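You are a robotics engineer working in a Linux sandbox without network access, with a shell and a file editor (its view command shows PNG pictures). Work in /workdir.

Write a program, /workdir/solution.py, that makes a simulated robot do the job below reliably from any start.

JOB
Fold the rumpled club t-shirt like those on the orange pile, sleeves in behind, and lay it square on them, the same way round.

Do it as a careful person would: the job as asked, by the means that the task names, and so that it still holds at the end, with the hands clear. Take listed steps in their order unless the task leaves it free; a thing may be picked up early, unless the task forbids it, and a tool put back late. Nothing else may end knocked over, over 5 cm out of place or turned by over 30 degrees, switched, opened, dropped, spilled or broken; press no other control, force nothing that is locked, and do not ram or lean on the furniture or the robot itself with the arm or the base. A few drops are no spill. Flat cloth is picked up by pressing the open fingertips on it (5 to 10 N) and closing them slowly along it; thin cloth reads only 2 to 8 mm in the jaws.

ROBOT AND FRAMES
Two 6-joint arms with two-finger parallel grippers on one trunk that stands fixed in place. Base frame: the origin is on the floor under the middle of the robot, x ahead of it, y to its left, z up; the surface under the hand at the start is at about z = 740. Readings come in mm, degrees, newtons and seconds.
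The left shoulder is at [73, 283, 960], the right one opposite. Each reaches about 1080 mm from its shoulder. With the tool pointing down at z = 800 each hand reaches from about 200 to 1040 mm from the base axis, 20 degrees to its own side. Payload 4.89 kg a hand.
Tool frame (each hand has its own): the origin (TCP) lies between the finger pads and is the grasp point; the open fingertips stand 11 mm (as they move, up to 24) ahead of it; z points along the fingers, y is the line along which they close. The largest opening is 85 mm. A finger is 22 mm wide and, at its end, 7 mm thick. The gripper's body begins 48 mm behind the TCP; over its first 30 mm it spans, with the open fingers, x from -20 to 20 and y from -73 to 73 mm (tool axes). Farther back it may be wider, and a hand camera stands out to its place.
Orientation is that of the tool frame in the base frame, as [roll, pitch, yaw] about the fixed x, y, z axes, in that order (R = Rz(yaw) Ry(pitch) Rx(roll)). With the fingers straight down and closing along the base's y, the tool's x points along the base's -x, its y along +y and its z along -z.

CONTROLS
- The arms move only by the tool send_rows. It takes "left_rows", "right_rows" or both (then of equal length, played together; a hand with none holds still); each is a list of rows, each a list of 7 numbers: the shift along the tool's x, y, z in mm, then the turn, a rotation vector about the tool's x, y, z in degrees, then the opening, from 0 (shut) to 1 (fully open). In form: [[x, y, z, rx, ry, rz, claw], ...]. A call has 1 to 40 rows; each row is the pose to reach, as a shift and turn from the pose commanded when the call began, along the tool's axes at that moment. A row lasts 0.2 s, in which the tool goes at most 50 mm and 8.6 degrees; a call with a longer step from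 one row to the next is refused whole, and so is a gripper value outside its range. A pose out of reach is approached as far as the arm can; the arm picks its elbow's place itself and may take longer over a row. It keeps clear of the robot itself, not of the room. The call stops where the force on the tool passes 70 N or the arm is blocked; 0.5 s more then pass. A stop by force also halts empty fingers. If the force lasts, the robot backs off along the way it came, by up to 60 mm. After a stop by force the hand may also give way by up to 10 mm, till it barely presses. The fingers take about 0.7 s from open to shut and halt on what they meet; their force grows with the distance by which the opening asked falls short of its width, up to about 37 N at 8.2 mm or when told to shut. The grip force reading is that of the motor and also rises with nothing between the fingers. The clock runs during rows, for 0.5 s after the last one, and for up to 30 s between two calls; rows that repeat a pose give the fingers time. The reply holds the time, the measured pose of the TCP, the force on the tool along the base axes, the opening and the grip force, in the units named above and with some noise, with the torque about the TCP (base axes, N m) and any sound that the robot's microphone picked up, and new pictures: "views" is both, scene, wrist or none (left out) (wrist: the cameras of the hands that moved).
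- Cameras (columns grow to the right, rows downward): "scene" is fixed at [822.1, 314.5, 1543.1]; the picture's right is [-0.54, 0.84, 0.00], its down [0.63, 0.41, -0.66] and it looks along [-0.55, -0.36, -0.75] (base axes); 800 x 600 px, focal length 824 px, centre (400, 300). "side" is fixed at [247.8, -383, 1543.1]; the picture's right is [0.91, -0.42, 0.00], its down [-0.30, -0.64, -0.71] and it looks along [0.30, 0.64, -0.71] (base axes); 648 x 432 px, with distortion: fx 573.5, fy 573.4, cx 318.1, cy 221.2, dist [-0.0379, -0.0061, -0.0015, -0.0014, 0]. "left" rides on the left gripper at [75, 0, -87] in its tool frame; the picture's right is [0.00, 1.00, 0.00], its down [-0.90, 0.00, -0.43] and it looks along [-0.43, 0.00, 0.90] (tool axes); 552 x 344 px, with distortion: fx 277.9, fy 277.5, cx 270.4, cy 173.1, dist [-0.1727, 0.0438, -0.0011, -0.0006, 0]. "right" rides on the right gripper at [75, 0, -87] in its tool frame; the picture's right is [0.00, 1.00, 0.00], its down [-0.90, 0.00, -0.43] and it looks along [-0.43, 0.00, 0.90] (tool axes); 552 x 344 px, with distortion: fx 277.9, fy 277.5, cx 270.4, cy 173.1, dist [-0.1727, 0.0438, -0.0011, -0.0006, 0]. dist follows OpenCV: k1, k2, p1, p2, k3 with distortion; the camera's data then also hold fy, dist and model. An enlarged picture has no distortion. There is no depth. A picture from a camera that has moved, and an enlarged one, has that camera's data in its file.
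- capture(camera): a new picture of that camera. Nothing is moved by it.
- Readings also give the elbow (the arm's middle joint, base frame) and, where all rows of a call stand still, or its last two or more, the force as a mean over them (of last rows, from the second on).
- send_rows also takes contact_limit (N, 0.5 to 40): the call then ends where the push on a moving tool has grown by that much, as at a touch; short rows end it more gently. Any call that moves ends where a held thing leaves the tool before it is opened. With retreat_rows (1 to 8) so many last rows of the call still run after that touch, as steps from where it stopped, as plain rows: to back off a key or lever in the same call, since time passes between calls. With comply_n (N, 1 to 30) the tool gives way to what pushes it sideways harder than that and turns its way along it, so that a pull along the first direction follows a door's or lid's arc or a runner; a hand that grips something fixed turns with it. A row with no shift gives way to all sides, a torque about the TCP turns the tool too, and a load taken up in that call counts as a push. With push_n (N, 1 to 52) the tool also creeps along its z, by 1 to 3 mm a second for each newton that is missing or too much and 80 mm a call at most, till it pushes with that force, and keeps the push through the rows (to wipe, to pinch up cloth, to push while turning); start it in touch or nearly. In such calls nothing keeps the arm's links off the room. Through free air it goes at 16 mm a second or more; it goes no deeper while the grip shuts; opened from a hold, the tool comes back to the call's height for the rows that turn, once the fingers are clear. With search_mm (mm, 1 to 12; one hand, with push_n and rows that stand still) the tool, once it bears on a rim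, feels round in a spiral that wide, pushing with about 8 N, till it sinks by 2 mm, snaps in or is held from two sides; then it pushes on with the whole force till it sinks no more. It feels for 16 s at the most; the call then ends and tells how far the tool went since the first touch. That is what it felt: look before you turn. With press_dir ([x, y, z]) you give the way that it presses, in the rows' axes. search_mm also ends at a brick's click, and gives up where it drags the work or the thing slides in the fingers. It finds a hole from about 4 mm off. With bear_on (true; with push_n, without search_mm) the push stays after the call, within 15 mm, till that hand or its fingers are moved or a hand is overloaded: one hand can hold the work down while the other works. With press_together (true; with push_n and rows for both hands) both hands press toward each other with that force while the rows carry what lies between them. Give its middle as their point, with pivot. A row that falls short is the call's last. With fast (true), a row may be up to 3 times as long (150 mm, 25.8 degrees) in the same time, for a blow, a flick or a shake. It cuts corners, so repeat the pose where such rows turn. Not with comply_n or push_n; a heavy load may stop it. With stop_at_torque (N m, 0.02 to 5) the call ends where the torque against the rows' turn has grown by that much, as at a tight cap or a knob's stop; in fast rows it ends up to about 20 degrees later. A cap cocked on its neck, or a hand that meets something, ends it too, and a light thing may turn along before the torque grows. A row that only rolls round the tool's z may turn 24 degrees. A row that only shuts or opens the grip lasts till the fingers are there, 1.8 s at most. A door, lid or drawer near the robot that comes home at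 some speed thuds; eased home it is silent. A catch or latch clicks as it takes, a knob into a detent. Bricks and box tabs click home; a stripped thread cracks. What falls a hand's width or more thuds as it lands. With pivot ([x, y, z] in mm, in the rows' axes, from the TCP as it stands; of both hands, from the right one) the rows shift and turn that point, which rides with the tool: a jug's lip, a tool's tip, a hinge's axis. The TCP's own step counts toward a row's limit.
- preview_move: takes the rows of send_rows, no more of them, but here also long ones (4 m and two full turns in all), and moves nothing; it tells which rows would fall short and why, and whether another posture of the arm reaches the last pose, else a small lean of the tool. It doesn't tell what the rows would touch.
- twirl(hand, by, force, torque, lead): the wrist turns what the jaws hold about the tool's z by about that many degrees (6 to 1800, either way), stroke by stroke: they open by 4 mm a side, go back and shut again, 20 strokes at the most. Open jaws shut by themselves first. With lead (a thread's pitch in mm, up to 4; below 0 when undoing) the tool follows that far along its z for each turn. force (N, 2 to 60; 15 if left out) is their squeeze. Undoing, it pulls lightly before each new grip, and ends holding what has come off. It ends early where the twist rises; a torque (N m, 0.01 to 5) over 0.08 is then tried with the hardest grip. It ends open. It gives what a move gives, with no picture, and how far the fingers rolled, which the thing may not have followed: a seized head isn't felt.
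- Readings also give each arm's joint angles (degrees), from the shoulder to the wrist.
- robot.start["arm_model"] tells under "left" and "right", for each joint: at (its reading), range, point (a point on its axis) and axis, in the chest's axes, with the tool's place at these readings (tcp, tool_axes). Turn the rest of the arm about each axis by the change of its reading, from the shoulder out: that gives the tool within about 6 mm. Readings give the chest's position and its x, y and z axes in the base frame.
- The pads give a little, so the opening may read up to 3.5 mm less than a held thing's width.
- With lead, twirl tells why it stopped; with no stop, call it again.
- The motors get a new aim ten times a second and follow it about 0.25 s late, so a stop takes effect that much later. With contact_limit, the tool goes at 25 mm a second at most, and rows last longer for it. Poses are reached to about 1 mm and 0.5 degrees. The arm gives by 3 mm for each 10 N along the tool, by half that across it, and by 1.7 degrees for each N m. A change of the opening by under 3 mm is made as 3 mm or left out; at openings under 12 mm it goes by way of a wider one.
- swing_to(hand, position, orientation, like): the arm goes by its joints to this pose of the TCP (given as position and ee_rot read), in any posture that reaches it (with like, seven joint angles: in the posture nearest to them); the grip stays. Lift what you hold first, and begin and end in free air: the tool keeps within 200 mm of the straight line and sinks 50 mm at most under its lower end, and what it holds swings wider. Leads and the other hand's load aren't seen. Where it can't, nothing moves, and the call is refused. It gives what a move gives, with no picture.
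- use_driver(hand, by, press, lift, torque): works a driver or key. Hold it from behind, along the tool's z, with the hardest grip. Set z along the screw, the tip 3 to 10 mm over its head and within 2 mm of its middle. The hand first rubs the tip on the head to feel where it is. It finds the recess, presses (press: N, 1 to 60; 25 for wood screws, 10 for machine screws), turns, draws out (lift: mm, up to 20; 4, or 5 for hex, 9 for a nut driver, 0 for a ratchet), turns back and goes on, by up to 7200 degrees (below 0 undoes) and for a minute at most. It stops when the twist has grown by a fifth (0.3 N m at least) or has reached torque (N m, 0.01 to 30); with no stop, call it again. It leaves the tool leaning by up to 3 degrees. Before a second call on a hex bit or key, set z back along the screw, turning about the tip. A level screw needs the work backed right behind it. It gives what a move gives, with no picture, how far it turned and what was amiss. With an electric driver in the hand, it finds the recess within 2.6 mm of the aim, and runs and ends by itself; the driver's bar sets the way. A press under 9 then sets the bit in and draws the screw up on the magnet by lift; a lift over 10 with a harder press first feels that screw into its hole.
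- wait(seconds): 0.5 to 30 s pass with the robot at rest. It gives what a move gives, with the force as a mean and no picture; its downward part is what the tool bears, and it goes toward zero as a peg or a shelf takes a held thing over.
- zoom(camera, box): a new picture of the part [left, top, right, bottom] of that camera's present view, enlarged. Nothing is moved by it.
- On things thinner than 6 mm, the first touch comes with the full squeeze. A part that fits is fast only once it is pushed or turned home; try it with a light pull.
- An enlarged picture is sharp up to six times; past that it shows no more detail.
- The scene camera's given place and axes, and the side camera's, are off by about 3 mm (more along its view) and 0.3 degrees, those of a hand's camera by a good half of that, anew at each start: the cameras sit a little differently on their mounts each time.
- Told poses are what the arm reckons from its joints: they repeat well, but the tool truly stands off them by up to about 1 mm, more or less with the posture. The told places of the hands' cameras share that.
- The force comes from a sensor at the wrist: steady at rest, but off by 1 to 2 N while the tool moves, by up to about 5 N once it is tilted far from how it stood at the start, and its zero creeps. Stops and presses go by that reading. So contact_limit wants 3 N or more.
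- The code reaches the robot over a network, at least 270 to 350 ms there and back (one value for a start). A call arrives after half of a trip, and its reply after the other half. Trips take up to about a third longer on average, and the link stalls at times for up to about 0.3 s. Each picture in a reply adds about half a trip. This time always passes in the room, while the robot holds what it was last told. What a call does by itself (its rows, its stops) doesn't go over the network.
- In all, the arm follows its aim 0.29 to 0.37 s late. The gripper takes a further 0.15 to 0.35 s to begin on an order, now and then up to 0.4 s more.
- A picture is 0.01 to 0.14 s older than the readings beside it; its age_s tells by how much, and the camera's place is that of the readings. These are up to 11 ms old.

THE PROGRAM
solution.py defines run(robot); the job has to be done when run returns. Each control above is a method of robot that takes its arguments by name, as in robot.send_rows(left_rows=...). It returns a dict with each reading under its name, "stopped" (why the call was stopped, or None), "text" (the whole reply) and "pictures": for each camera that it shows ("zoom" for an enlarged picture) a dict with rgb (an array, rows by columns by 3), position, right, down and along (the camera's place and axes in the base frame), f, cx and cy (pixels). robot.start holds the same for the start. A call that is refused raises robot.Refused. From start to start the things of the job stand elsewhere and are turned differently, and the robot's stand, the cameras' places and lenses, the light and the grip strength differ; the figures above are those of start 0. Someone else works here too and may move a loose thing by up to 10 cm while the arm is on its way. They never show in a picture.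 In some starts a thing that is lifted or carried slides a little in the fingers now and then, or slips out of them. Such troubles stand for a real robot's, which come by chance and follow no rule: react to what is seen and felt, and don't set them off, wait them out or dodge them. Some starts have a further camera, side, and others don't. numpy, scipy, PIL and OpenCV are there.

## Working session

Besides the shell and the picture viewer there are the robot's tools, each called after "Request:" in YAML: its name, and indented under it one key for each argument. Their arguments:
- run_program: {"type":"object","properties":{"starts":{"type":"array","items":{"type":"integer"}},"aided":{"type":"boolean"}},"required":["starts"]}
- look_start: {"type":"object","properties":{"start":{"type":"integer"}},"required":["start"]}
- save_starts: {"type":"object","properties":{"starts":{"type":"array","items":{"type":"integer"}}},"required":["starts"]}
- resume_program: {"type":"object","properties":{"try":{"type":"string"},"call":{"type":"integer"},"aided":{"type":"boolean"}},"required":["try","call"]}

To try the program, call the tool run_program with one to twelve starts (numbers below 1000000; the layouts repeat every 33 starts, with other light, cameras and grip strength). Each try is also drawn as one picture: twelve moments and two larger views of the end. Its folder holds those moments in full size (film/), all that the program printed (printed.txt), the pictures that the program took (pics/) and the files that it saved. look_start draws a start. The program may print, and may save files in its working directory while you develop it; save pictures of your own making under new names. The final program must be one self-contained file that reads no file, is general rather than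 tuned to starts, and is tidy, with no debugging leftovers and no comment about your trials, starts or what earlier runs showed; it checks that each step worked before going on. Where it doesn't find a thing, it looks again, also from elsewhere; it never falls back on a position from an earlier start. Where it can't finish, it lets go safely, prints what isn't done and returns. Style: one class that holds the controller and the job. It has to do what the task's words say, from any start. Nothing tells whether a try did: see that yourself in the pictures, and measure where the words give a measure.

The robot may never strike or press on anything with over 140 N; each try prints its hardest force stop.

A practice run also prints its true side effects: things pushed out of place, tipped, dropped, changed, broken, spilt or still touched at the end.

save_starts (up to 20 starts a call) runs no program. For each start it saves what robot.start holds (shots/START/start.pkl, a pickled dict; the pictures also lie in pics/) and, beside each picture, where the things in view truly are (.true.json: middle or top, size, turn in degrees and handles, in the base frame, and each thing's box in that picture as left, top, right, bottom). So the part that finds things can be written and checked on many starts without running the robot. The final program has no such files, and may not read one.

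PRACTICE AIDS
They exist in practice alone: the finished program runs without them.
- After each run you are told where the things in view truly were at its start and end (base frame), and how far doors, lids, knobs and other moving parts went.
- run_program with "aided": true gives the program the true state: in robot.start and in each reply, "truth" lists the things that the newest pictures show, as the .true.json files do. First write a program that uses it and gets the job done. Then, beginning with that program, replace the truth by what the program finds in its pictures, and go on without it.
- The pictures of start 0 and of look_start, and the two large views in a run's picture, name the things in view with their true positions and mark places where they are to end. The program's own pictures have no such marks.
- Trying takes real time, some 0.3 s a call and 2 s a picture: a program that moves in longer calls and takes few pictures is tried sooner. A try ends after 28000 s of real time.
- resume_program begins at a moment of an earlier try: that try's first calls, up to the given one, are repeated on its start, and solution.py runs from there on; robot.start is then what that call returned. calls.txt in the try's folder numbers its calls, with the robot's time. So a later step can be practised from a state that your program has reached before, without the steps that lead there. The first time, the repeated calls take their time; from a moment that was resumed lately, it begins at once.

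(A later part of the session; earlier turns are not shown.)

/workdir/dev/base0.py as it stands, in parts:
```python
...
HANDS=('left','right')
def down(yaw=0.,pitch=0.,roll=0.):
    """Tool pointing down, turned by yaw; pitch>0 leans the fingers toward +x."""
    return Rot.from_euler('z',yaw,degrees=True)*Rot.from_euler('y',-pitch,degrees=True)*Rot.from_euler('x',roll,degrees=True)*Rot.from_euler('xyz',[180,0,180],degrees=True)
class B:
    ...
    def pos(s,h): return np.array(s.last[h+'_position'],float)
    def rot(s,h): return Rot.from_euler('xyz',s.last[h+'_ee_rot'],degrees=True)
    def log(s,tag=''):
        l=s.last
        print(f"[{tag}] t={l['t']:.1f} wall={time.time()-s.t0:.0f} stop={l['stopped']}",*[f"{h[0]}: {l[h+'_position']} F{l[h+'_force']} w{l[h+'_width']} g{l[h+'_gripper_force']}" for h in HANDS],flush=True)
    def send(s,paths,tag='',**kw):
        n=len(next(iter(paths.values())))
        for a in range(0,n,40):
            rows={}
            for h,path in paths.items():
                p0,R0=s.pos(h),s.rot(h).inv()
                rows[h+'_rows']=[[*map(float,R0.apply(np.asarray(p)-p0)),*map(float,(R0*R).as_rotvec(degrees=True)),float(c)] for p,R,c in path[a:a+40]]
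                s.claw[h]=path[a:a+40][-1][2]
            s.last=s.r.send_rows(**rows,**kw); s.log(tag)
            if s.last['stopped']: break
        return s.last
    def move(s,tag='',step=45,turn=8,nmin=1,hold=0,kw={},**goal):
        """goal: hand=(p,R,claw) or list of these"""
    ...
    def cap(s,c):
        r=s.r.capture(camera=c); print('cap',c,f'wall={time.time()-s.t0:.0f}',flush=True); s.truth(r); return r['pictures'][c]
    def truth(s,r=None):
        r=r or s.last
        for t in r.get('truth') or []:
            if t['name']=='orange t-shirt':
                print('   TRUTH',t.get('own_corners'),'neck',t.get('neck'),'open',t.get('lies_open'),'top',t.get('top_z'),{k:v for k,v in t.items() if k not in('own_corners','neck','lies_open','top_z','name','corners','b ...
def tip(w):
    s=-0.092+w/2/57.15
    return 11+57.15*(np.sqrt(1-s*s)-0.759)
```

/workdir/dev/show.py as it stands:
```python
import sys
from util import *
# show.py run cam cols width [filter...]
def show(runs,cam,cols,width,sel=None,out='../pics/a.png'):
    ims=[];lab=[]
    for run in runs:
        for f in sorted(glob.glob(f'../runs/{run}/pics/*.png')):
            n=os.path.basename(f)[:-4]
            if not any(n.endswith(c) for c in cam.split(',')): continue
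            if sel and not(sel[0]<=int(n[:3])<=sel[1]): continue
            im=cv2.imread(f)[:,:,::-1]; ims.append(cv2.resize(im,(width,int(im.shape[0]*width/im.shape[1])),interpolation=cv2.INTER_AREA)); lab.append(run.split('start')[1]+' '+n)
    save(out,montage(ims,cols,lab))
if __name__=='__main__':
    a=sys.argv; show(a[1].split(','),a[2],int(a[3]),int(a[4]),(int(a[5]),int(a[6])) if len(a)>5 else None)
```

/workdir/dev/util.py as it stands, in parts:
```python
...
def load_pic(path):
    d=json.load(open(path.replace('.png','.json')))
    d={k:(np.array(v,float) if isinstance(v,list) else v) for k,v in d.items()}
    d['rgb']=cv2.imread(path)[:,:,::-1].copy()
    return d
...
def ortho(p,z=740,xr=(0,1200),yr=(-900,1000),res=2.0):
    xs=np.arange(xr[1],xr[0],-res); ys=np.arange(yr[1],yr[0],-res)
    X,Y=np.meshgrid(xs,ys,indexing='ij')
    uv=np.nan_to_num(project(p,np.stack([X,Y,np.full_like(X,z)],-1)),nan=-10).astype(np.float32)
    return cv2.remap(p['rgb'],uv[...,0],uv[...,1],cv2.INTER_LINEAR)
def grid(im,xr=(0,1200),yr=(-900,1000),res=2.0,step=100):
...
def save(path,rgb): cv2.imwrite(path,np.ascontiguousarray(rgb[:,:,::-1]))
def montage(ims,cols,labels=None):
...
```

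View /workdir/pics/a.png

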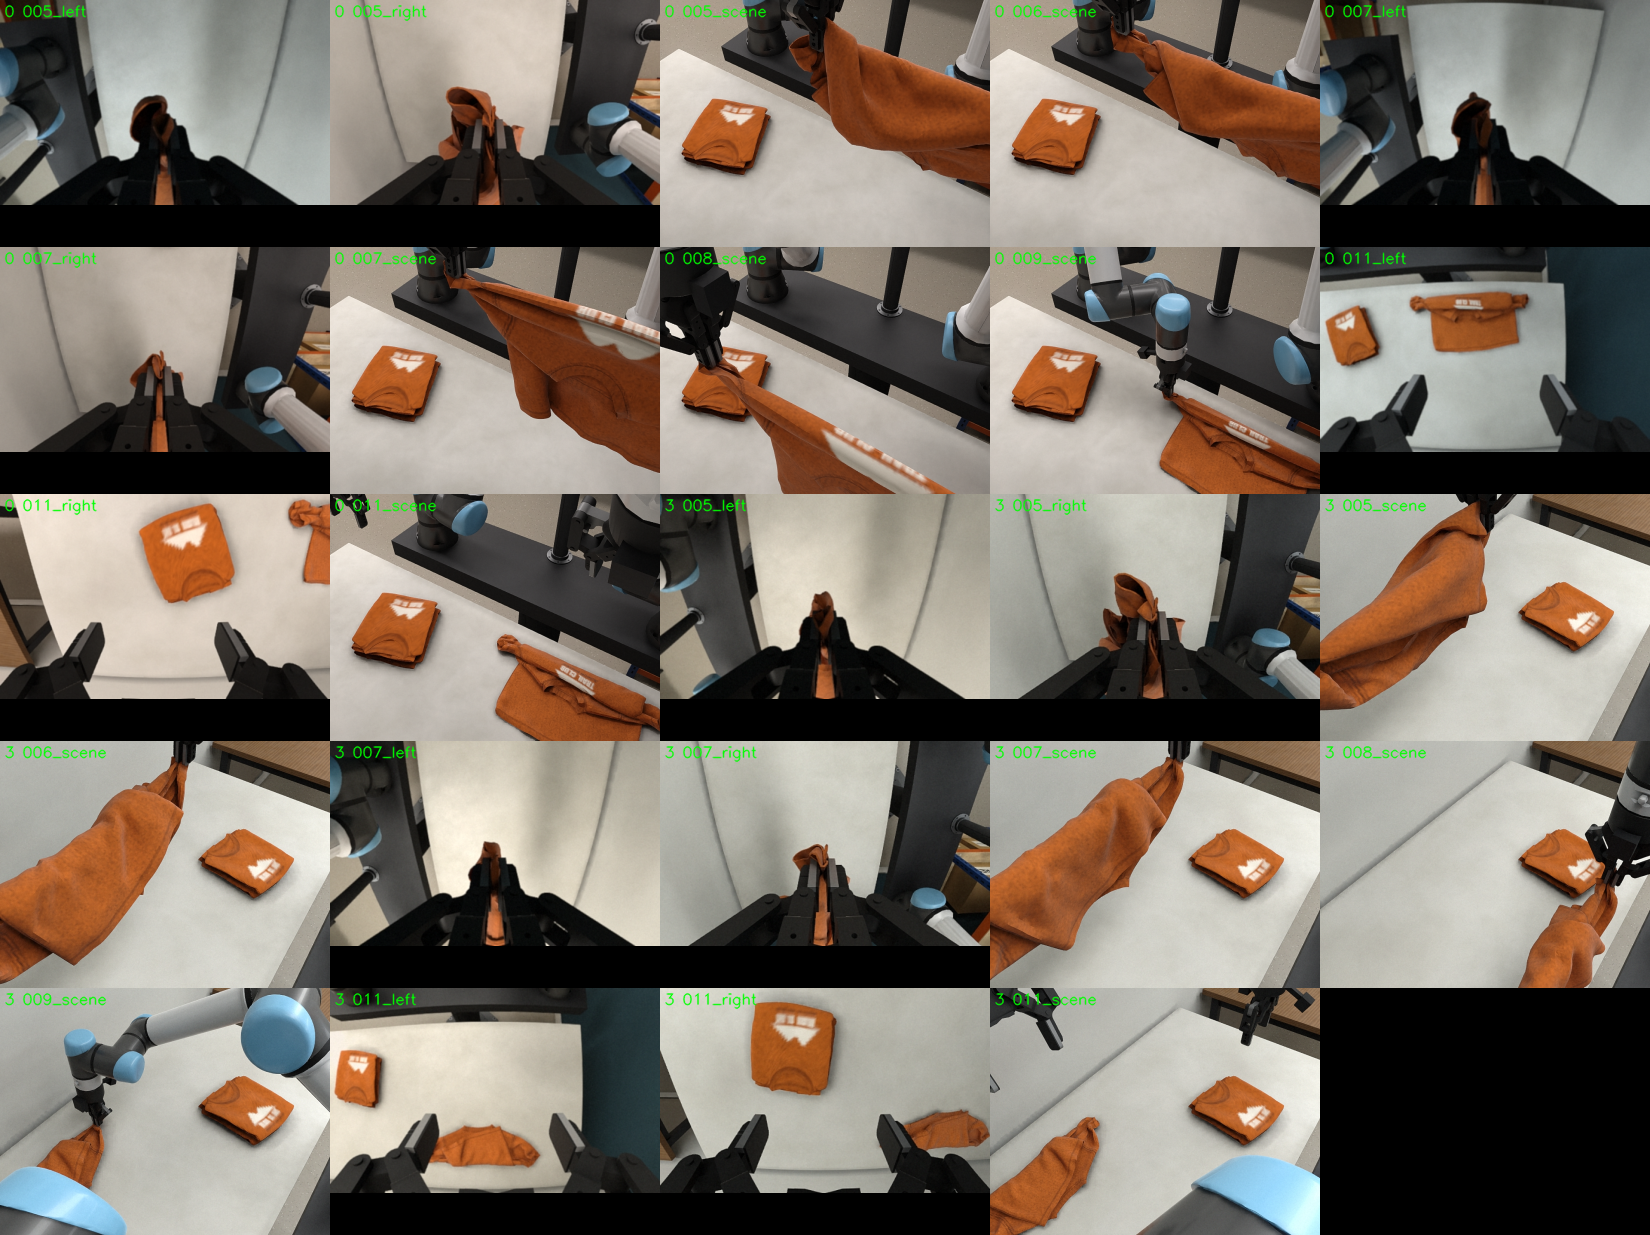

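```bash
cd /workdir/dev; python3 -c "
from util import *
ims=[]
for r,c in (('003_start0','011_left'),('003_start0','011_scene'),('003_start7','011_scene'),('003_start1','010_left'),('003_start3','011_side')):
    f=f'../runs/{r}/pics/{c}.png'
    if not os.path.exists(f): print(os.listdir(f'../runs/{r}/pics')); continue
    k=dict(xr=(180,780),yr=(-250,650),res=1.15)
    ims.append(grid(ortho(load_pic(f),**k),**k))
save('../pics/a.png',montage(ims,2))
"
```

```text
['007_left.json', '002_left.png', '005_right.png', '009_scene.png', '011_right.json', '000_scene.png', '007_right.json', '000_left.json', '011_scene.png', '006_scene.png', '000_left.png', '009_scene.json', '007_scene.png', '011_scene.json', '005_right.json', '000_scene.json', '011_right.png', '011_left.png', '005_scene.png', '005_scene.json', '000_right.png', '011_left.json', '006_scene.json', '002_left.json', '002_right.png', '002_right.json', '007_left.png', '007_scene.json', '007_right.png', '008_scene.png', '005_left.json', '000_side.json', '005_left.png', '008_scene.json', '000_right.json', '000_side.png']
```

View /workdir/pics/a.png

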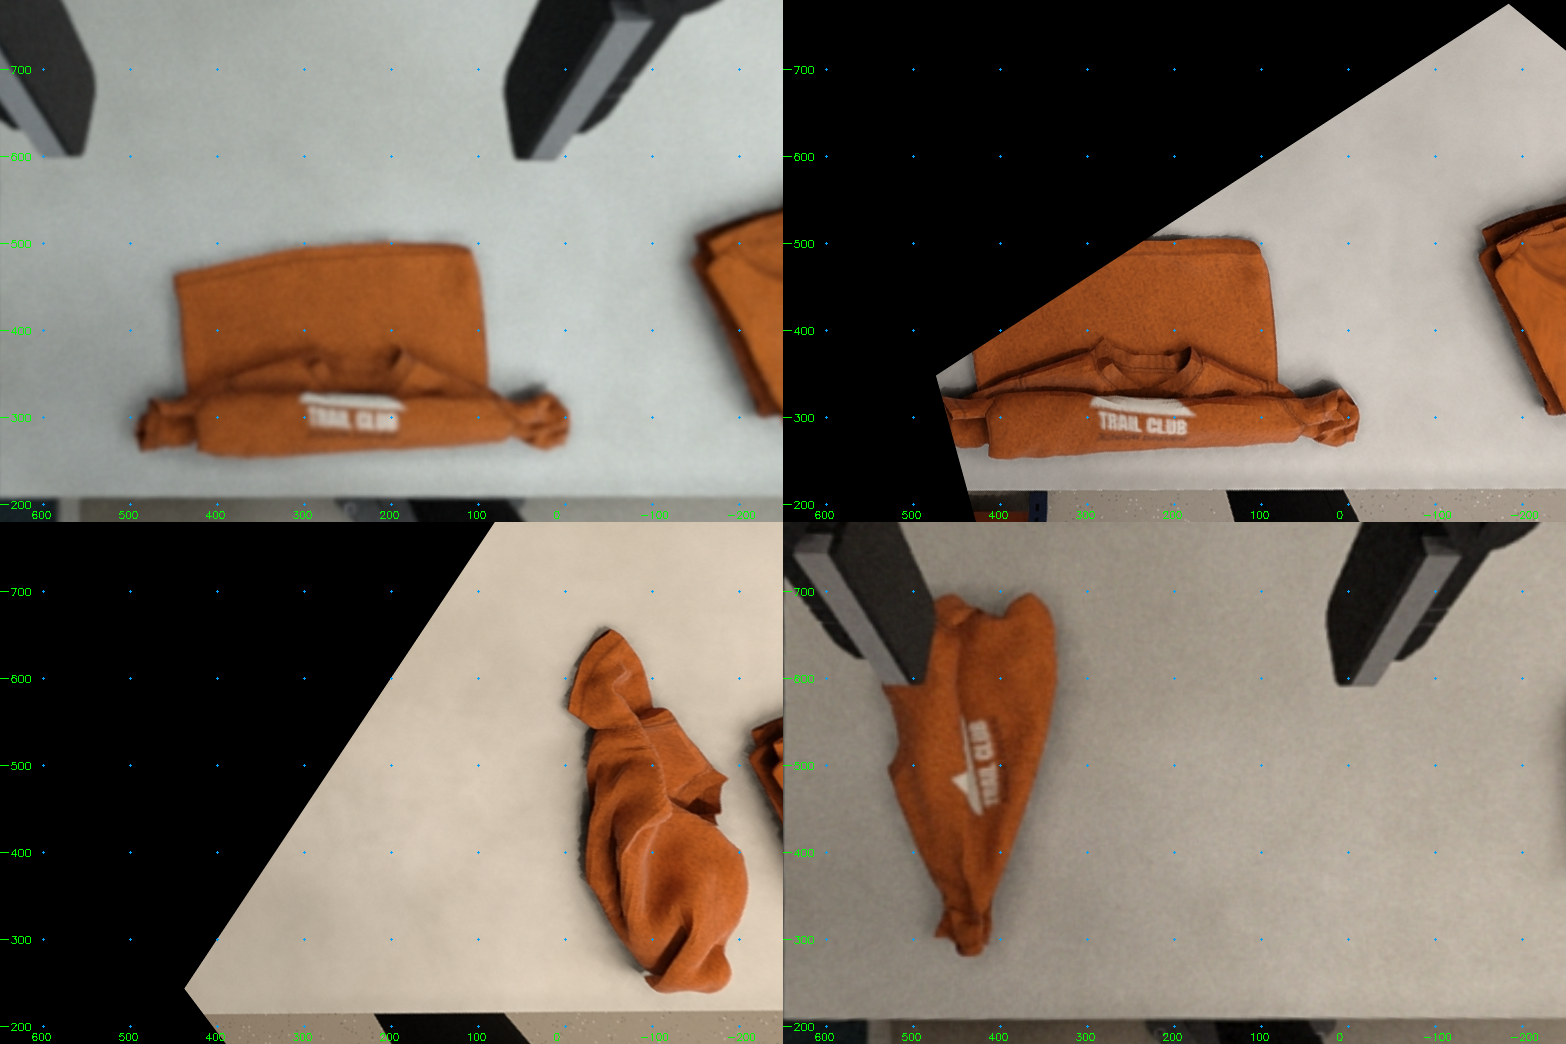

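```bash
cd /workdir; python3 - <<'EOF'
s=open('dev/base0.py').read()
s=s.replace('''print(f"[{tag}] t={l['t']:.1f} wall={time.time()-s.t0:.0f} stop={l['stopped']}",*[f"{h[0]}: {l[h+'_position']} F{l[h+'_force']} w{l[h+'_width']} g{l[h+'_gripper_force']}" for h in HANDS],flush=True)''',
'''print(f"[{tag}] t={l['t']:.1f} {(l['stopped'] or '')[10:75]}",*[f"{h[0]}:{np.round(l[h+'_position']).astype(int).tolist()} F{np.round(l[h+'_force']).astype(int).tolist()} w{l[h+'_width']} g{l[h+'_gripper_force']:.0f}".replace(', ',',') for h in s.moved],flush=True)''')
s=s.replace("s.last=s.r.send_rows(**rows,**kw); s.log(tag)","s.last=s.r.send_rows(**rows,**kw); s.moved=list(paths); s.log(tag)")
s=s.replace("""print('   TRUTH',t.get('own_corners'),'neck',t.get('neck'),'open',t.get('lies_open'),'top',t.get('top_z'),{k:v for k,v in t.items() if k not in('own_corners','neck','lies_open','top_z','name','corners','box')},flush=True); return t""",
"""print('   T',str(np.array(t['own_corners']+[t['neck']]).astype(int).tolist()).replace(' ',''),t.get('lies_open'),t.get('top_z'),{k:v for k,v in t.items() if k not in('own_corners','neck','lies_open','top_z','name','corners','box','centre')} or '',flush=True); return t""")
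s=s.replace("print('cap',c,f'wall={time.time()-s.t0:.0f}',flush=True); ","")
s+='''
def unit(a): return np.array([np.cos(np.radians(a)),np.sin(np.radians(a)),0.])
def pinch(b,spec,w=45,depth=25,z0=740.,press=1.5,above=45,views=None):
    """spec: hand=(edge xy, inward angle, R); the inner finger stays put while the outer one sweeps the edge in."""
    def at(h,ww,dz):
        e,a,R=spec[h]; p=np.array([e[0],e[1],z0+tip(ww)+dz])+unit(a)*(depth-ww/2)
        return (p,R,ww/85)
    b.move('above',**{h:at(h,w,above) for h in spec},turn=8.4)
    b.move('down',**{h:[at(h,w,10),at(h,w,-press)] for h in spec},step=20)
    b.move('close',**{h:[at(h,x,-press) for x in (w*.75,w*.5,12,4,4,4,0,0)] for h in spec},kw=dict(views=views) if views else {})
def look(b,h='left',x=400,y=260,z=1300,pitch=-15,zoom=None,**other):
    b.move('look',**{h:([x,y,z],down(0,pitch),1)},**other,kw=dict(views='wrist' if not other else 'both')); b.truth()
    if zoom: b.r.zoom(camera=h,box=zoom)
'''
open('dev/base0.py','w').write(s)
EOF
cat > dev/e3.py <<'EOF'
def run(robot):
    b=B(robot)
    R=down(90); L=down(-90)
    pinch(b,dict(left=((470,428),172,L),right=((497,128),180,R)),views='wrist')
    b.move('lift',left=[([440,428,830],L,0),([300,418,1290],L,0)],right=[([465,128,830],R,0),([300,122,1290],R,0)],hold=1,kw=dict(views='both')); b.truth()
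    b.move('lay',left=[([260,418,1230],L,0),([700,418,790],L,0),([780,418,772],L,0)],right=[([260,122,1230],R,0),([700,122,790],R,0),([780,122,772],R,0)],kw=dict(views='scene')); b.truth()
    b.move('open',left=(None,None,0.5),right=(None,None,0.5))
    b.move('up',left=([780,418,850],L,0.6),right=([780,122,850],R,0.6))
    look(b,x=480,y=270,zoom=[130,20,410,330],right=([420,-350,1100],down(0),1))
EOF
cat dev/base0.py dev/e3.py > solution.py
```

```text
(no output)
```

Request:
resume_program:
  try: "003_start0"
  call: 10
  aided: true

```text
start 0: the program ran to its end; ended at 60 s after 9 calls; force stops 1, the hardest at 70 N; side effects: none; picture: runs/004_start0/film.png
truly, at the start (base frame, mm): orange t-shirt middle [500.0, -5.0, 770.0], its own corners (two of the hem, then the upper outer ends) [[428.0, 30.0, 742.0], [484.0, -31.0, 745.0], [472.0, -87.0, 741.0], [463.0, 93.0, 741.0]], the middle of its top edge [592.0, -48.0, 749.0], 17% lying open; folded orange t-shirt middle [430.0, -277.0, 771.0], turned -68.0 degrees; folded orange t-shirt middle [438.0, -266.0, 750.0], turned -71.0 degrees
truly, at the end (base frame, mm): orange t-shirt middle [548.0, 250.0, 744.0], its own corners (two of the hem, then the upper outer ends) [[790.0, 433.0, 746.0], [792.0, 106.0, 742.0], [452.0, 55.0, 741.0], [427.0, 449.0, 741.0]], the middle of its top edge [329.0, 240.0, 742.0], 93% lying open; folded orange t-shirt middle [430.0, -277.0, 771.0], turned -68.0 degrees; folded orange t-shirt middle [438.0, -266.0, 750.0], turned -71.0 degrees
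[above] t=36.6  l:[466,428,808] F[0,0,0] w44.7 g0 r:[496,128,807] F[0,-1,0] w45.2 g0
[down] t=38.2  l:[468,429,763] F[-1,1,8] w45.5 g2 r:[495,128,764] F[0,-1,5] w45.2 g1
[close] t=40.7  row 8 (left hand): the force on the tool passed its limit at 70  l:[448,432,766] F[0,0,3] w2.9 g37 r:[475,130,767] F[-1,0,3] w4.7 g9
[lift] t=45.0  l:[299,418,1288] F[0,0,-1] w2.9 g37 r:[301,123,1289] F[0,0,0] w4.4 g8
   T [[300,434,1272],[301,111,1264],[325,80,890],[294,448,878],[294,245,813]] 0.13 1281.0 
[lay] t=50.0  l:[779,416,772] F[0,0,-1] w2.9 g36 r:[780,121,773] F[-1,0,0] w4.4 g8
   T [[780,433,756],[781,109,748],[452,55,741],[426,449,741],[329,240,742]] 0.92 770.0 
[open] t=52.0  l:[779,416,772] F[0,0,0] w42.9 g0 r:[780,121,772] F[0,0,0] w42.4 g0
[up] t=54.1  l:[780,418,850] F[0,0,-1] w50.7 g0 r:[780,122,850] F[0,0,0] w51.5 g0
[look] t=59.0  l:[479,271,1300] F[-1,0,-1] w85.3 g0 r:[421,-350,1102] F[0,0,0] w85.3 g0
   T [[790,433,746],[792,106,742],[452,55,741],[427,449,741],[329,240,742]] 0.93 770.0
```

```bash
cd /workdir/dev; ls ../runs; python3 show.py $(ls ../runs | tail -1) scene,left,right,zoom 4 410
```

```text
002_start0
003_start0
003_start1
003_start3
003_start7
004_start0
```

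View /workdir/pics/a.png

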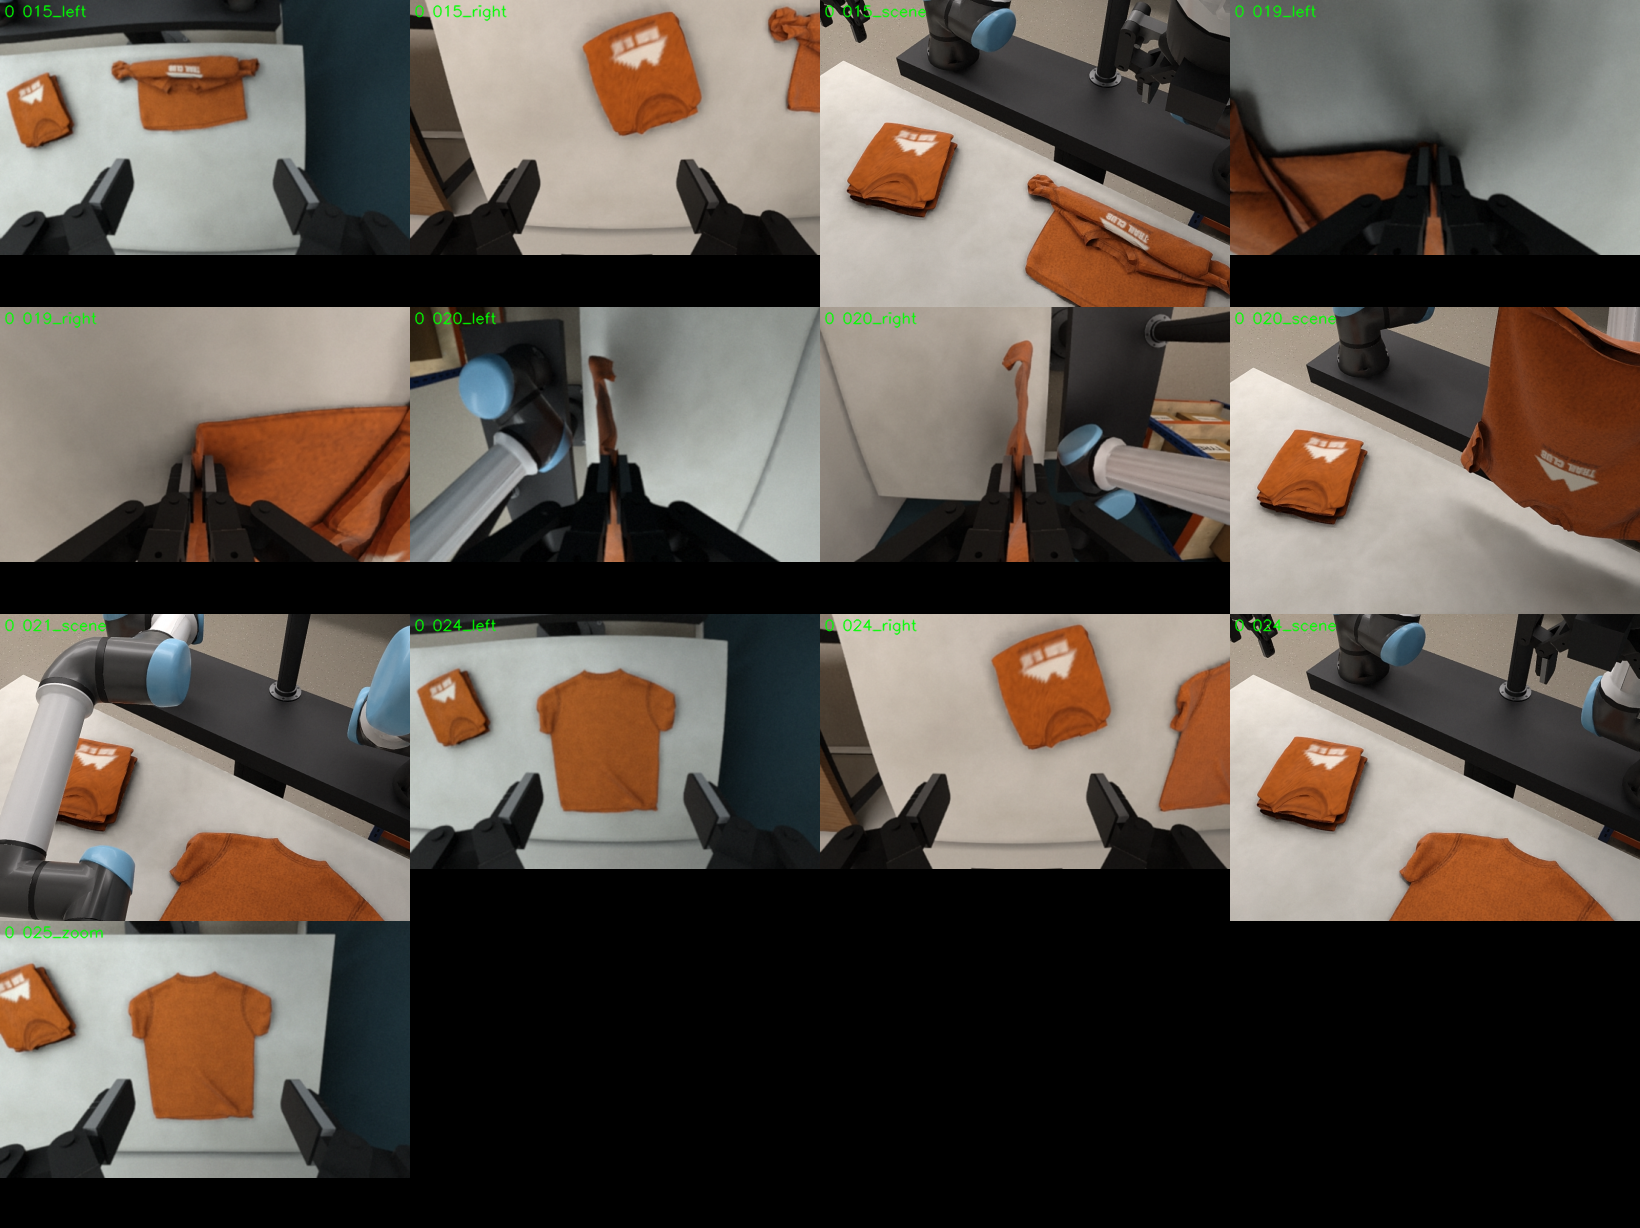

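```bash
cd /workdir/dev; cat ../runs/004_start0/calls.txt | tail -12; python3 -c "
from util import *
ims=[]
for r,c in (('004_start0','025_zoom'),('004_start0','024_scene')):
    f=f'../runs/{r}/pics/{c}.png'
    k=dict(xr=(280,840),yr=(-50,560),res=0.75)
    ims.append(grid(ortho(load_pic(f),z=743,**k),**k,step=50))
save('../pics/a.png',montage(ims,2))
"
```

```text
8 25.3 s send_rows
9 28.0 s send_rows
10 32.2 s send_rows
11 36.6 s send_rows
12 38.2 s send_rows
13 40.7 s send_rows
14 45.0 s send_rows
15 50.0 s send_rows
16 52.0 s send_rows
17 54.1 s send_rows
18 59.0 s send_rows
19 59.8 s zoom
```

View /workdir/pics/a.png

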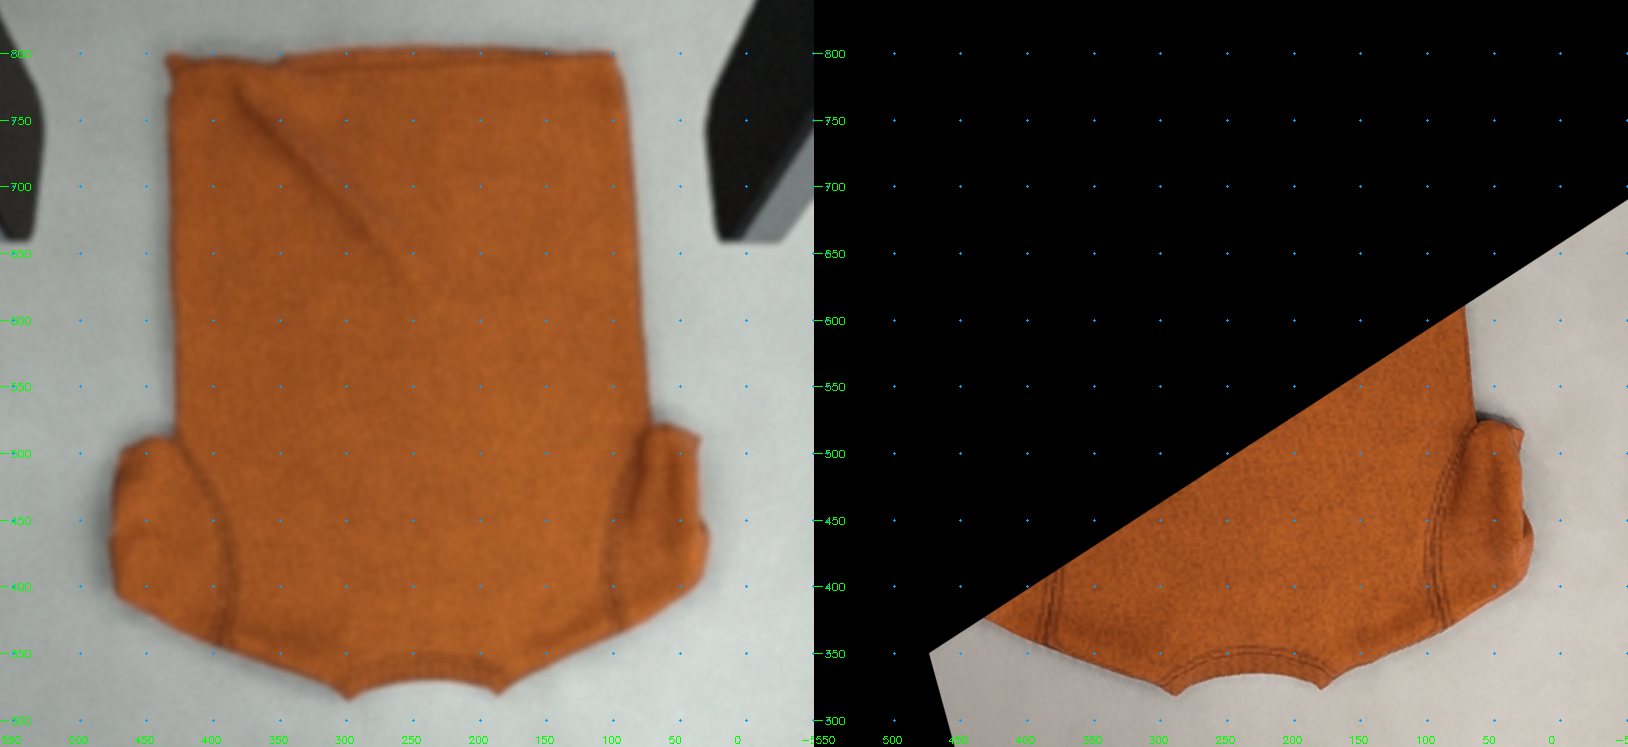

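```bash
cd /workdir; cat >> dev/base0.py <<'EOF'
def pinch(b,spec,w=36,depth=20,z0=740.,press=0.5,above=40,views=None,push=5,n=7,shift=1.):
    def at(h,ww,dz,ws=None):
        e,a,R=spec[h]; ws=ww if ws is None else ws
        p=np.array([e[0],e[1],z0+tip(w)+dz])+unit(a)*(depth-w/2+shift*(w-ws)/2)
        return (p,R,ww/85)
    b.move('above',**{h:at(h,w,above) for h in spec},turn=8.4)
    b.move('down',**{h:[at(h,w,8),at(h,w,-press)] for h in spec},step=20,kw=dict(views=views) if views else {})
    ws=list(np.linspace(w,0,n+1))
    kw=dict(views=views) if views else {}
    if push: kw['push_n']=push
    paths={}
    for h in spec:
        off=b.pos(h)-at(h,w,-press)[0]
        paths[h]=[(at(h,x,-press,y)[0]+off,b.rot(h),x/85) for x,y in zip(ws[1:]+[0],ws)]
    b.send(paths,'close',**kw)
def lean(R,a,deg):
    """lean the hand's body toward direction a"""
    return Rot.from_rotvec(np.cross([0,0,1.],unit(a))*deg,degrees=True)*R
def arc(p0,p1,R,a,tilt,n=8,hk=0.8,end=8):
    p0=np.array(p0,float); p1=np.array([p1[0],p1[1],740+24+end]); r=np.linalg.norm((p1-p0)[:2])/2; out=[]
    for i in range(1,n+1):
        t=np.pi*i/n; u=(1-np.cos(t))/2
        Rr=lean(R,a,tilt*i/n)
        tp=p0*(1-u)+p1*u+[0,0,hk*r*np.sin(t)-24]
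        out.append((tp-Rr.apply([0,0,24]),Rr,0))
    return out
EOF
cat > dev/e4.py <<'EOF'
def run(robot):
    b=B(robot)
    b.move('pre',left=([760,110,900],down(0),.5),right=([440,20,900],down(0),.5))
    pinch(b,dict(left=((778,93),93,down(3)),right=((440,30),93,down(3))),views='wrist')
    L,R=b.pos('left'),b.pos('right')
    cl=lambda x:241+(x-320)*25/480
    tl=lambda p,s:(p[0]-(2*(cl(p[0])+s*107-p[1]))*0.052,2*(cl(p[0])+s*107)-p[1])
    b.send(dict(left=arc(L,tl(L,-1),down(3),93,30),right=arc(R,tl(R,-1),down(3),93,30)),'fold',views='both'); b.truth()
    b.move('open',left=(b.pos('left')+[0,0,4],None,.3),right=(b.pos('right')+[0,0,4],None,.3),hold=2)
    b.move('up',left=[(b.pos('left')+[0,35,40],None,.3),([700,300,1000],down(3),1)],right=[(b.pos('right')+[0,35,40],None,.3),([430,0,950],down(3),1)])
    look(b,x=520,y=270,z=1200,pitch=-20,right=([420,-350,1100],down(0),1))
    b.move('pre',left=([430,480,900],down(0),.5))
    for e in ((430,478),(778,433)):
        pinch(b,dict(left=(e,-87,down(3))),push=0 if e[0]>500 else 5,press=1)
        L=b.pos('left')
        b.send(dict(left=arc(L,tl(L,1),down(3),-87,30)),'fold'); b.truth()
        b.move('open',left=(b.pos('left')+[0,0,4],None,.3),hold=2)
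        b.move('up',left=[(b.pos('left')+[0,-35,40],None,.3),([600,330,1050],down(3),1)],kw=dict(views='wrist'))
    look(b,x=520,y=270,z=1200,pitch=-20)
    b.cap('scene'); b.cap('side')
EOF
cat dev/base0.py dev/e4.py > solution.py
```

```text
(no output)
```

Request:
resume_program:
  try: "004_start0"
  call: 19
  aided: true

```text
start 0: the program ran to its end; ended at 118 s after 24 calls; force stops 1, the hardest at 70 N; side effects: none; picture: runs/005_start0/film.png
truly, at the start (base frame, mm): orange t-shirt middle [500.0, -5.0, 770.0], its own corners (two of the hem, then the upper outer ends) [[428.0, 30.0, 742.0], [484.0, -31.0, 745.0], [472.0, -87.0, 741.0], [463.0, 93.0, 741.0]], the middle of its top edge [592.0, -48.0, 749.0], 17% lying open; folded orange t-shirt middle [430.0, -277.0, 771.0], turned -68.0 degrees; folded orange t-shirt middle [438.0, -266.0, 750.0], turned -71.0 degrees
truly, at the end (base frame, mm): orange t-shirt middle [548.0, 251.0, 747.0], its own corners (two of the hem, then the upper outer ends) [[791.0, 342.0, 757.0], [796.0, 218.0, 756.0], [421.0, 181.0, 761.0], [440.0, 268.0, 755.0]], the middle of its top edge [330.0, 238.0, 742.0], 58% lying open; folded orange t-shirt middle [430.0, -277.0, 771.0], turned -68.0 degrees; folded orange t-shirt middle [438.0, -266.0, 750.0], turned -71.0 degrees
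[pre] t=63.5  l:[762,110,902] F[-1,0,0] w42.4 g0 r:[440,19,899] F[0,-1,0] w43.2 g0
[above] t=66.8  l:[778,94,803] F[0,0,0] w36.4 g0 r:[440,33,803] F[0,0,0] w35.1 g0
[down] t=68.4  l:[778,95,765] F[0,0,4] w36.4 g0 r:[440,33,766] F[-1,0,9] w35.6 g1
[close] t=71.7  l:[777,112,766] F[0,-2,6] w2.1 g36 r:[439,50,768] F[0,-2,6] w2.3 g37
[fold] t=74.8  l:[772,218,767] F[-1,0,0] w2.1 g37 r:[428,243,768] F[1,-1,4] w2.1 g37
   T [[790,433,746],[797,208,754],[430,209,764],[427,449,741],[329,240,742]] 0.75 777.0 
[open] t=76.9  l:[771,218,771] F[0,0,1] w25.2 g0 r:[428,243,772] F[0,-1,3] w24.7 g0
[up] t=79.7  l:[699,299,999] F[0,0,0] w85.3 g0 r:[429,0,949] F[0,0,0] w85.3 g0
[look] t=82.8  l:[520,270,1200] F[-1,0,-1] w85.3 g0 r:[419,-349,1102] F[0,0,0] w85.3 g0
   T [[790,433,746],[796,218,756],[431,196,762],[427,449,741],[329,242,742]] 0.75 776.0 
[pre] t=86.1  l:[431,479,900] F[0,0,0] w42.9 g0
[above] t=87.9  l:[430,476,803] F[0,0,0] w35.9 g0
[down] t=89.5  l:[430,476,766] F[-2,-1,9] w36.9 g2
[close] t=92.3  l:[431,458,768] F[0,1,4] w2.1 g37
[fold] t=95.0  l:[443,237,768] F[0,0,2] w2.1 g36
   T [[757,431,751],[796,218,756],[431,197,762],[437,269,752],[330,243,742]] 0.59 776.0 
[open] t=96.7  l:[443,238,772] F[-1,0,0] w24.7 g0
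[up] t=99.5  l:[599,330,1049] F[-1,0,-1] w84.8 g0
[above] t=102.3  l:[778,432,804] F[0,0,0] w35.9 g0
[down] t=104.0  l:[778,431,765] F[-1,0,5] w35.9 g0
[close] t=106.9  l:[780,414,766] F[-1,3,8] w0.8 g34
[fold] t=109.6  l:[785,317,766] F[-1,1,2] w0.8 g35
   T [[771,331,758],[796,218,756],[421,181,761],[440,268,755],[330,238,742]] 0.58 772.0 
[open] t=111.2  l:[784,317,770] F[0,0,3] w26.0 g0
[up] t=114.0  l:[599,330,1049] F[0,0,0] w84.8 g0
[look] t=116.3  l:[520,270,1200] F[-1,0,-1] w84.8 g0
   T [[791,342,757],[796,218,756],[421,181,761],[440,268,755],[330,238,742]] 0.58 772.0 
   T [[791,342,757],[796,218,756],[421,181,761],[440,268,755],[330,238,742]] 0.58 772.0 
   T [[791,342,757],[796,218,756],[421,181,761],[440,268,755],[330,238,742]] 0.58 772.0
```

```bash
cd /workdir/dev; python3 show.py $(ls ../runs | tail -1) scene,left,right,zoom,side 4 410 27 200
```

```text
(no output)
```

View /workdir/pics/a.png

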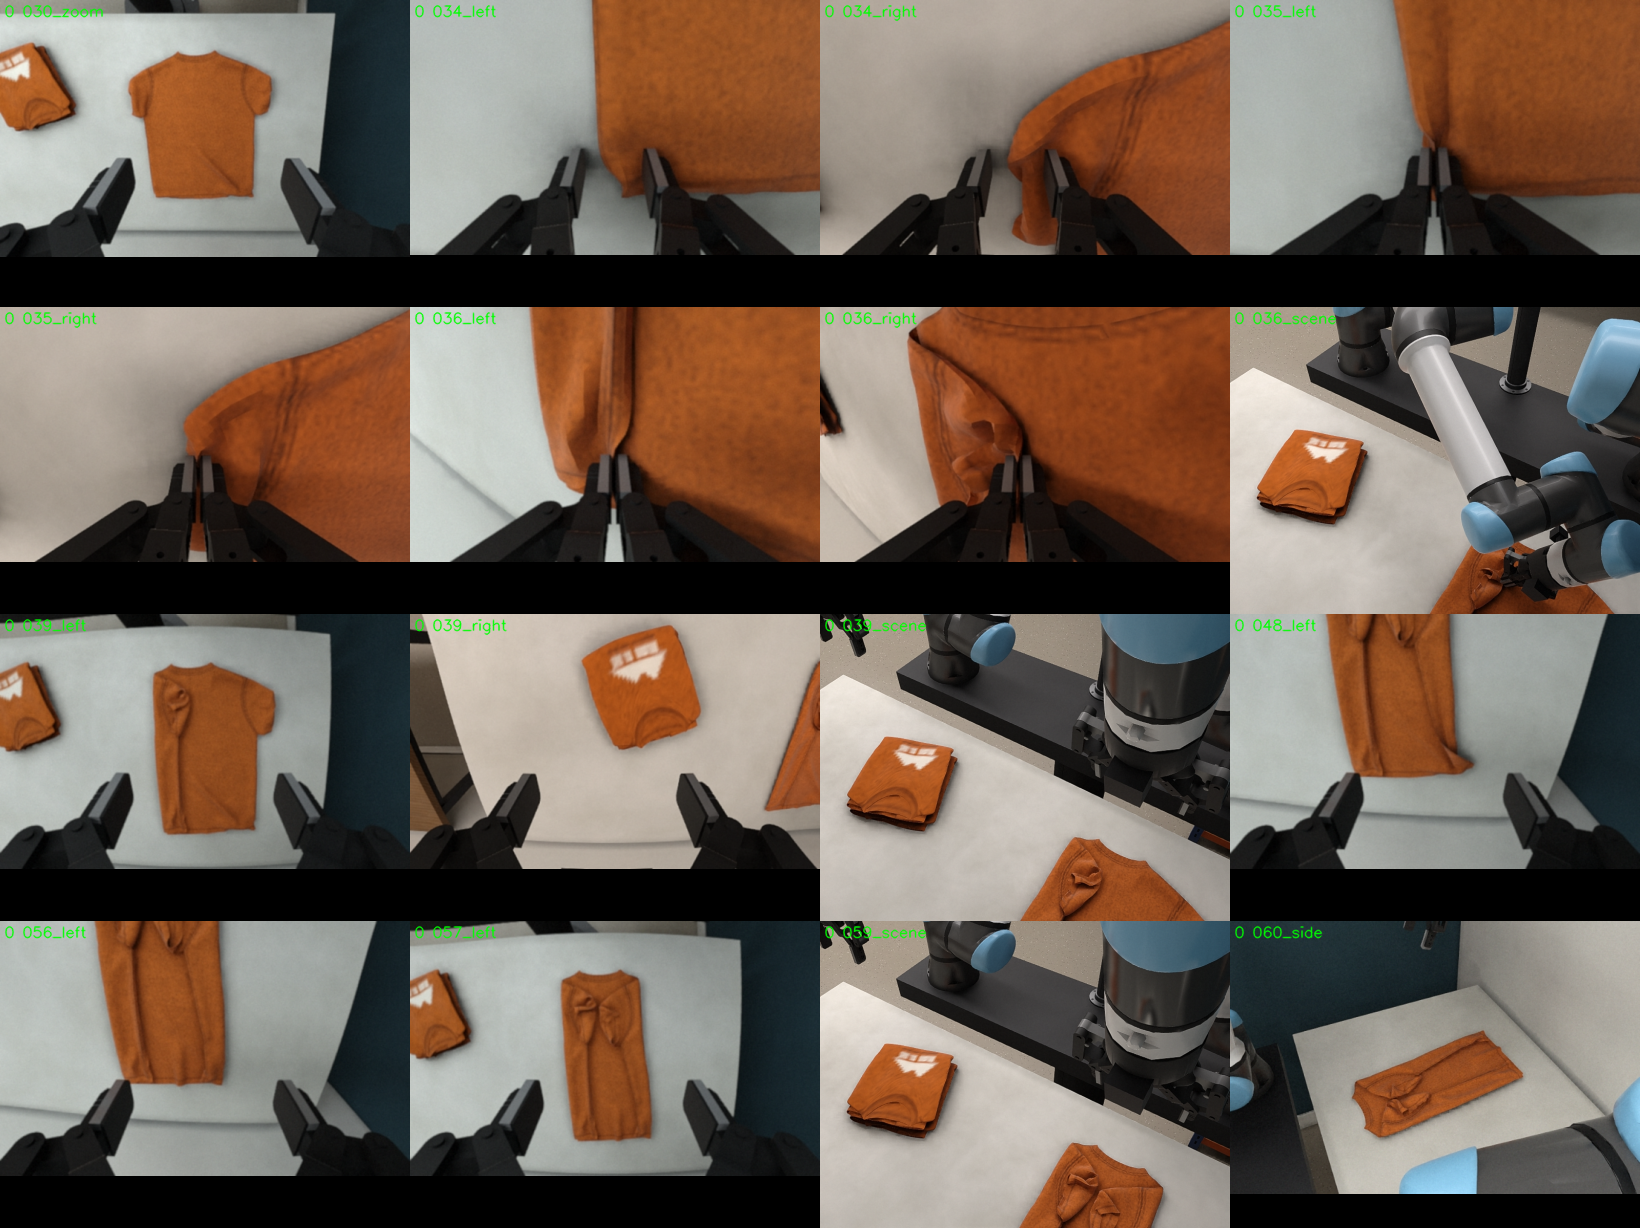

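```bash
cd /workdir/dev; tail -2 ../runs/005_start0/calls.txt; python3 -c "
from util import *
ims=[]
for r,c in (('005_start0','057_left'),('005_start0','060_side'),('005_start0','059_scene')):
    f=f'../runs/{r}/pics/{c}.png'
    k=dict(xr=(280,840),yr=(70,450),res=0.75)
    ims.append(grid(ortho(load_pic(f),z=747,**k),**k,step=50))
save('../pics/a.png',montage(ims,3))
"
```

```text
42 116.9 s capture
43 117.4 s capture
```

View /workdir/pics/a.png

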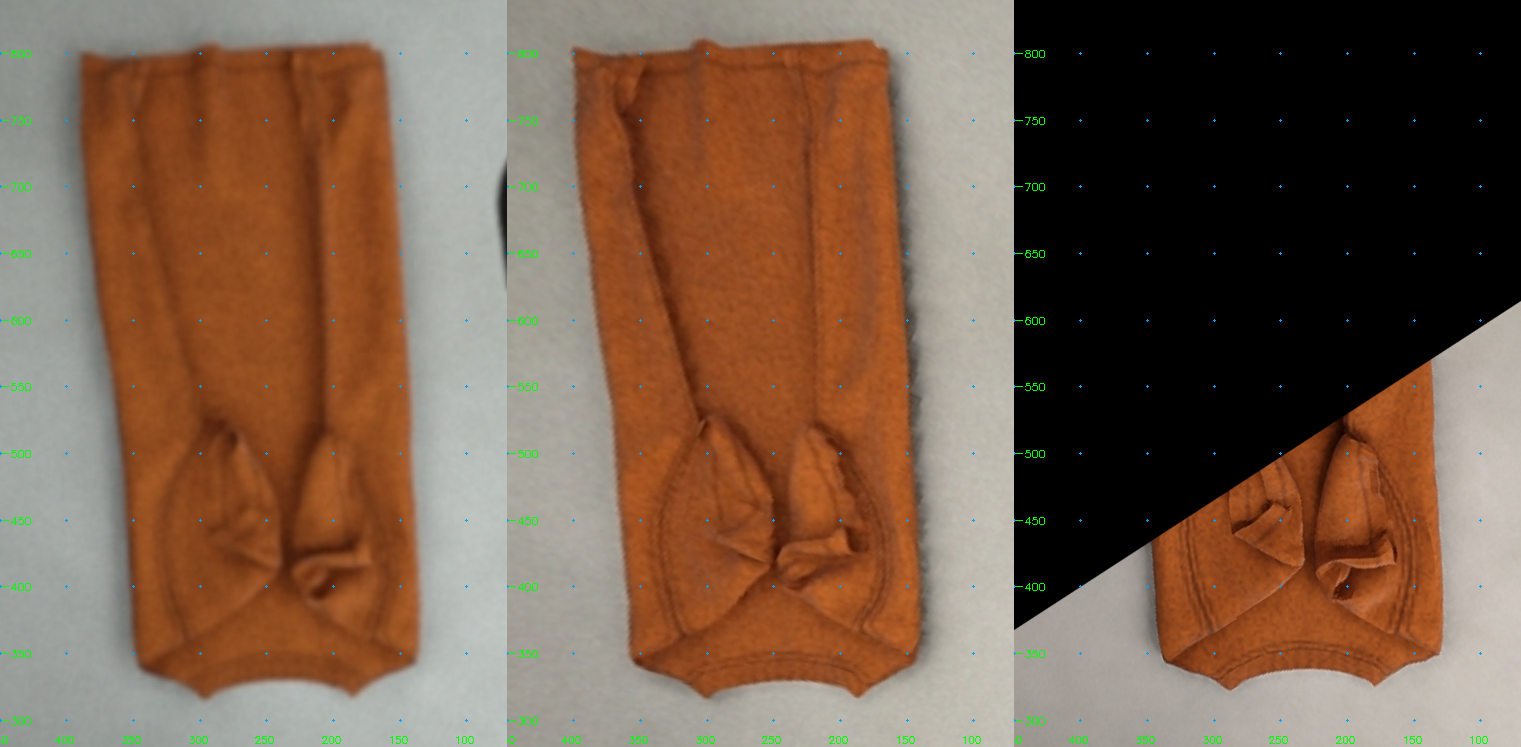

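```bash
cd /workdir; cat > dev/e5.py <<'EOF'
def run(robot):
    b=B(robot)
    a=4.
    L,R=down(-90+a),down(90+a)
    b.move('pre',left=([340,326,900],L,.5),right=([340,156,900],R,.5),turn=8.4)
    pinch(b,dict(left=((331,326),a,L),right=((335,156),a,R)),w=42,depth=26,views='wrist')
    pl,pr=b.pos('left'),b.pos('right')
    A=arc(pl,(756,356),L,a,0,n=14,hk=.6,end=22); Bq=arc(pr,(762,187),R,a+215,18,n=14,hk=.6,end=22)
    b.send(dict(left=A,right=Bq),'fold',views='both'); b.truth()
    b.move('open',left=(None,None,.4),right=(None,None,.4))
    b.move('up',left=[(b.pos('left')+[15,0,50],None,.4),([600,330,1000],L,1)],right=[(b.pos('right')+[15,0,50],None,.4),([560,100,950],R,1)])
    look(b,x=620,y=270,z=1100,pitch=-20,right=([420,-150,1000],R,.5))
    b.cap('side')
EOF
cat dev/base0.py dev/e5.py > solution.py
```

```text
(no output)
```

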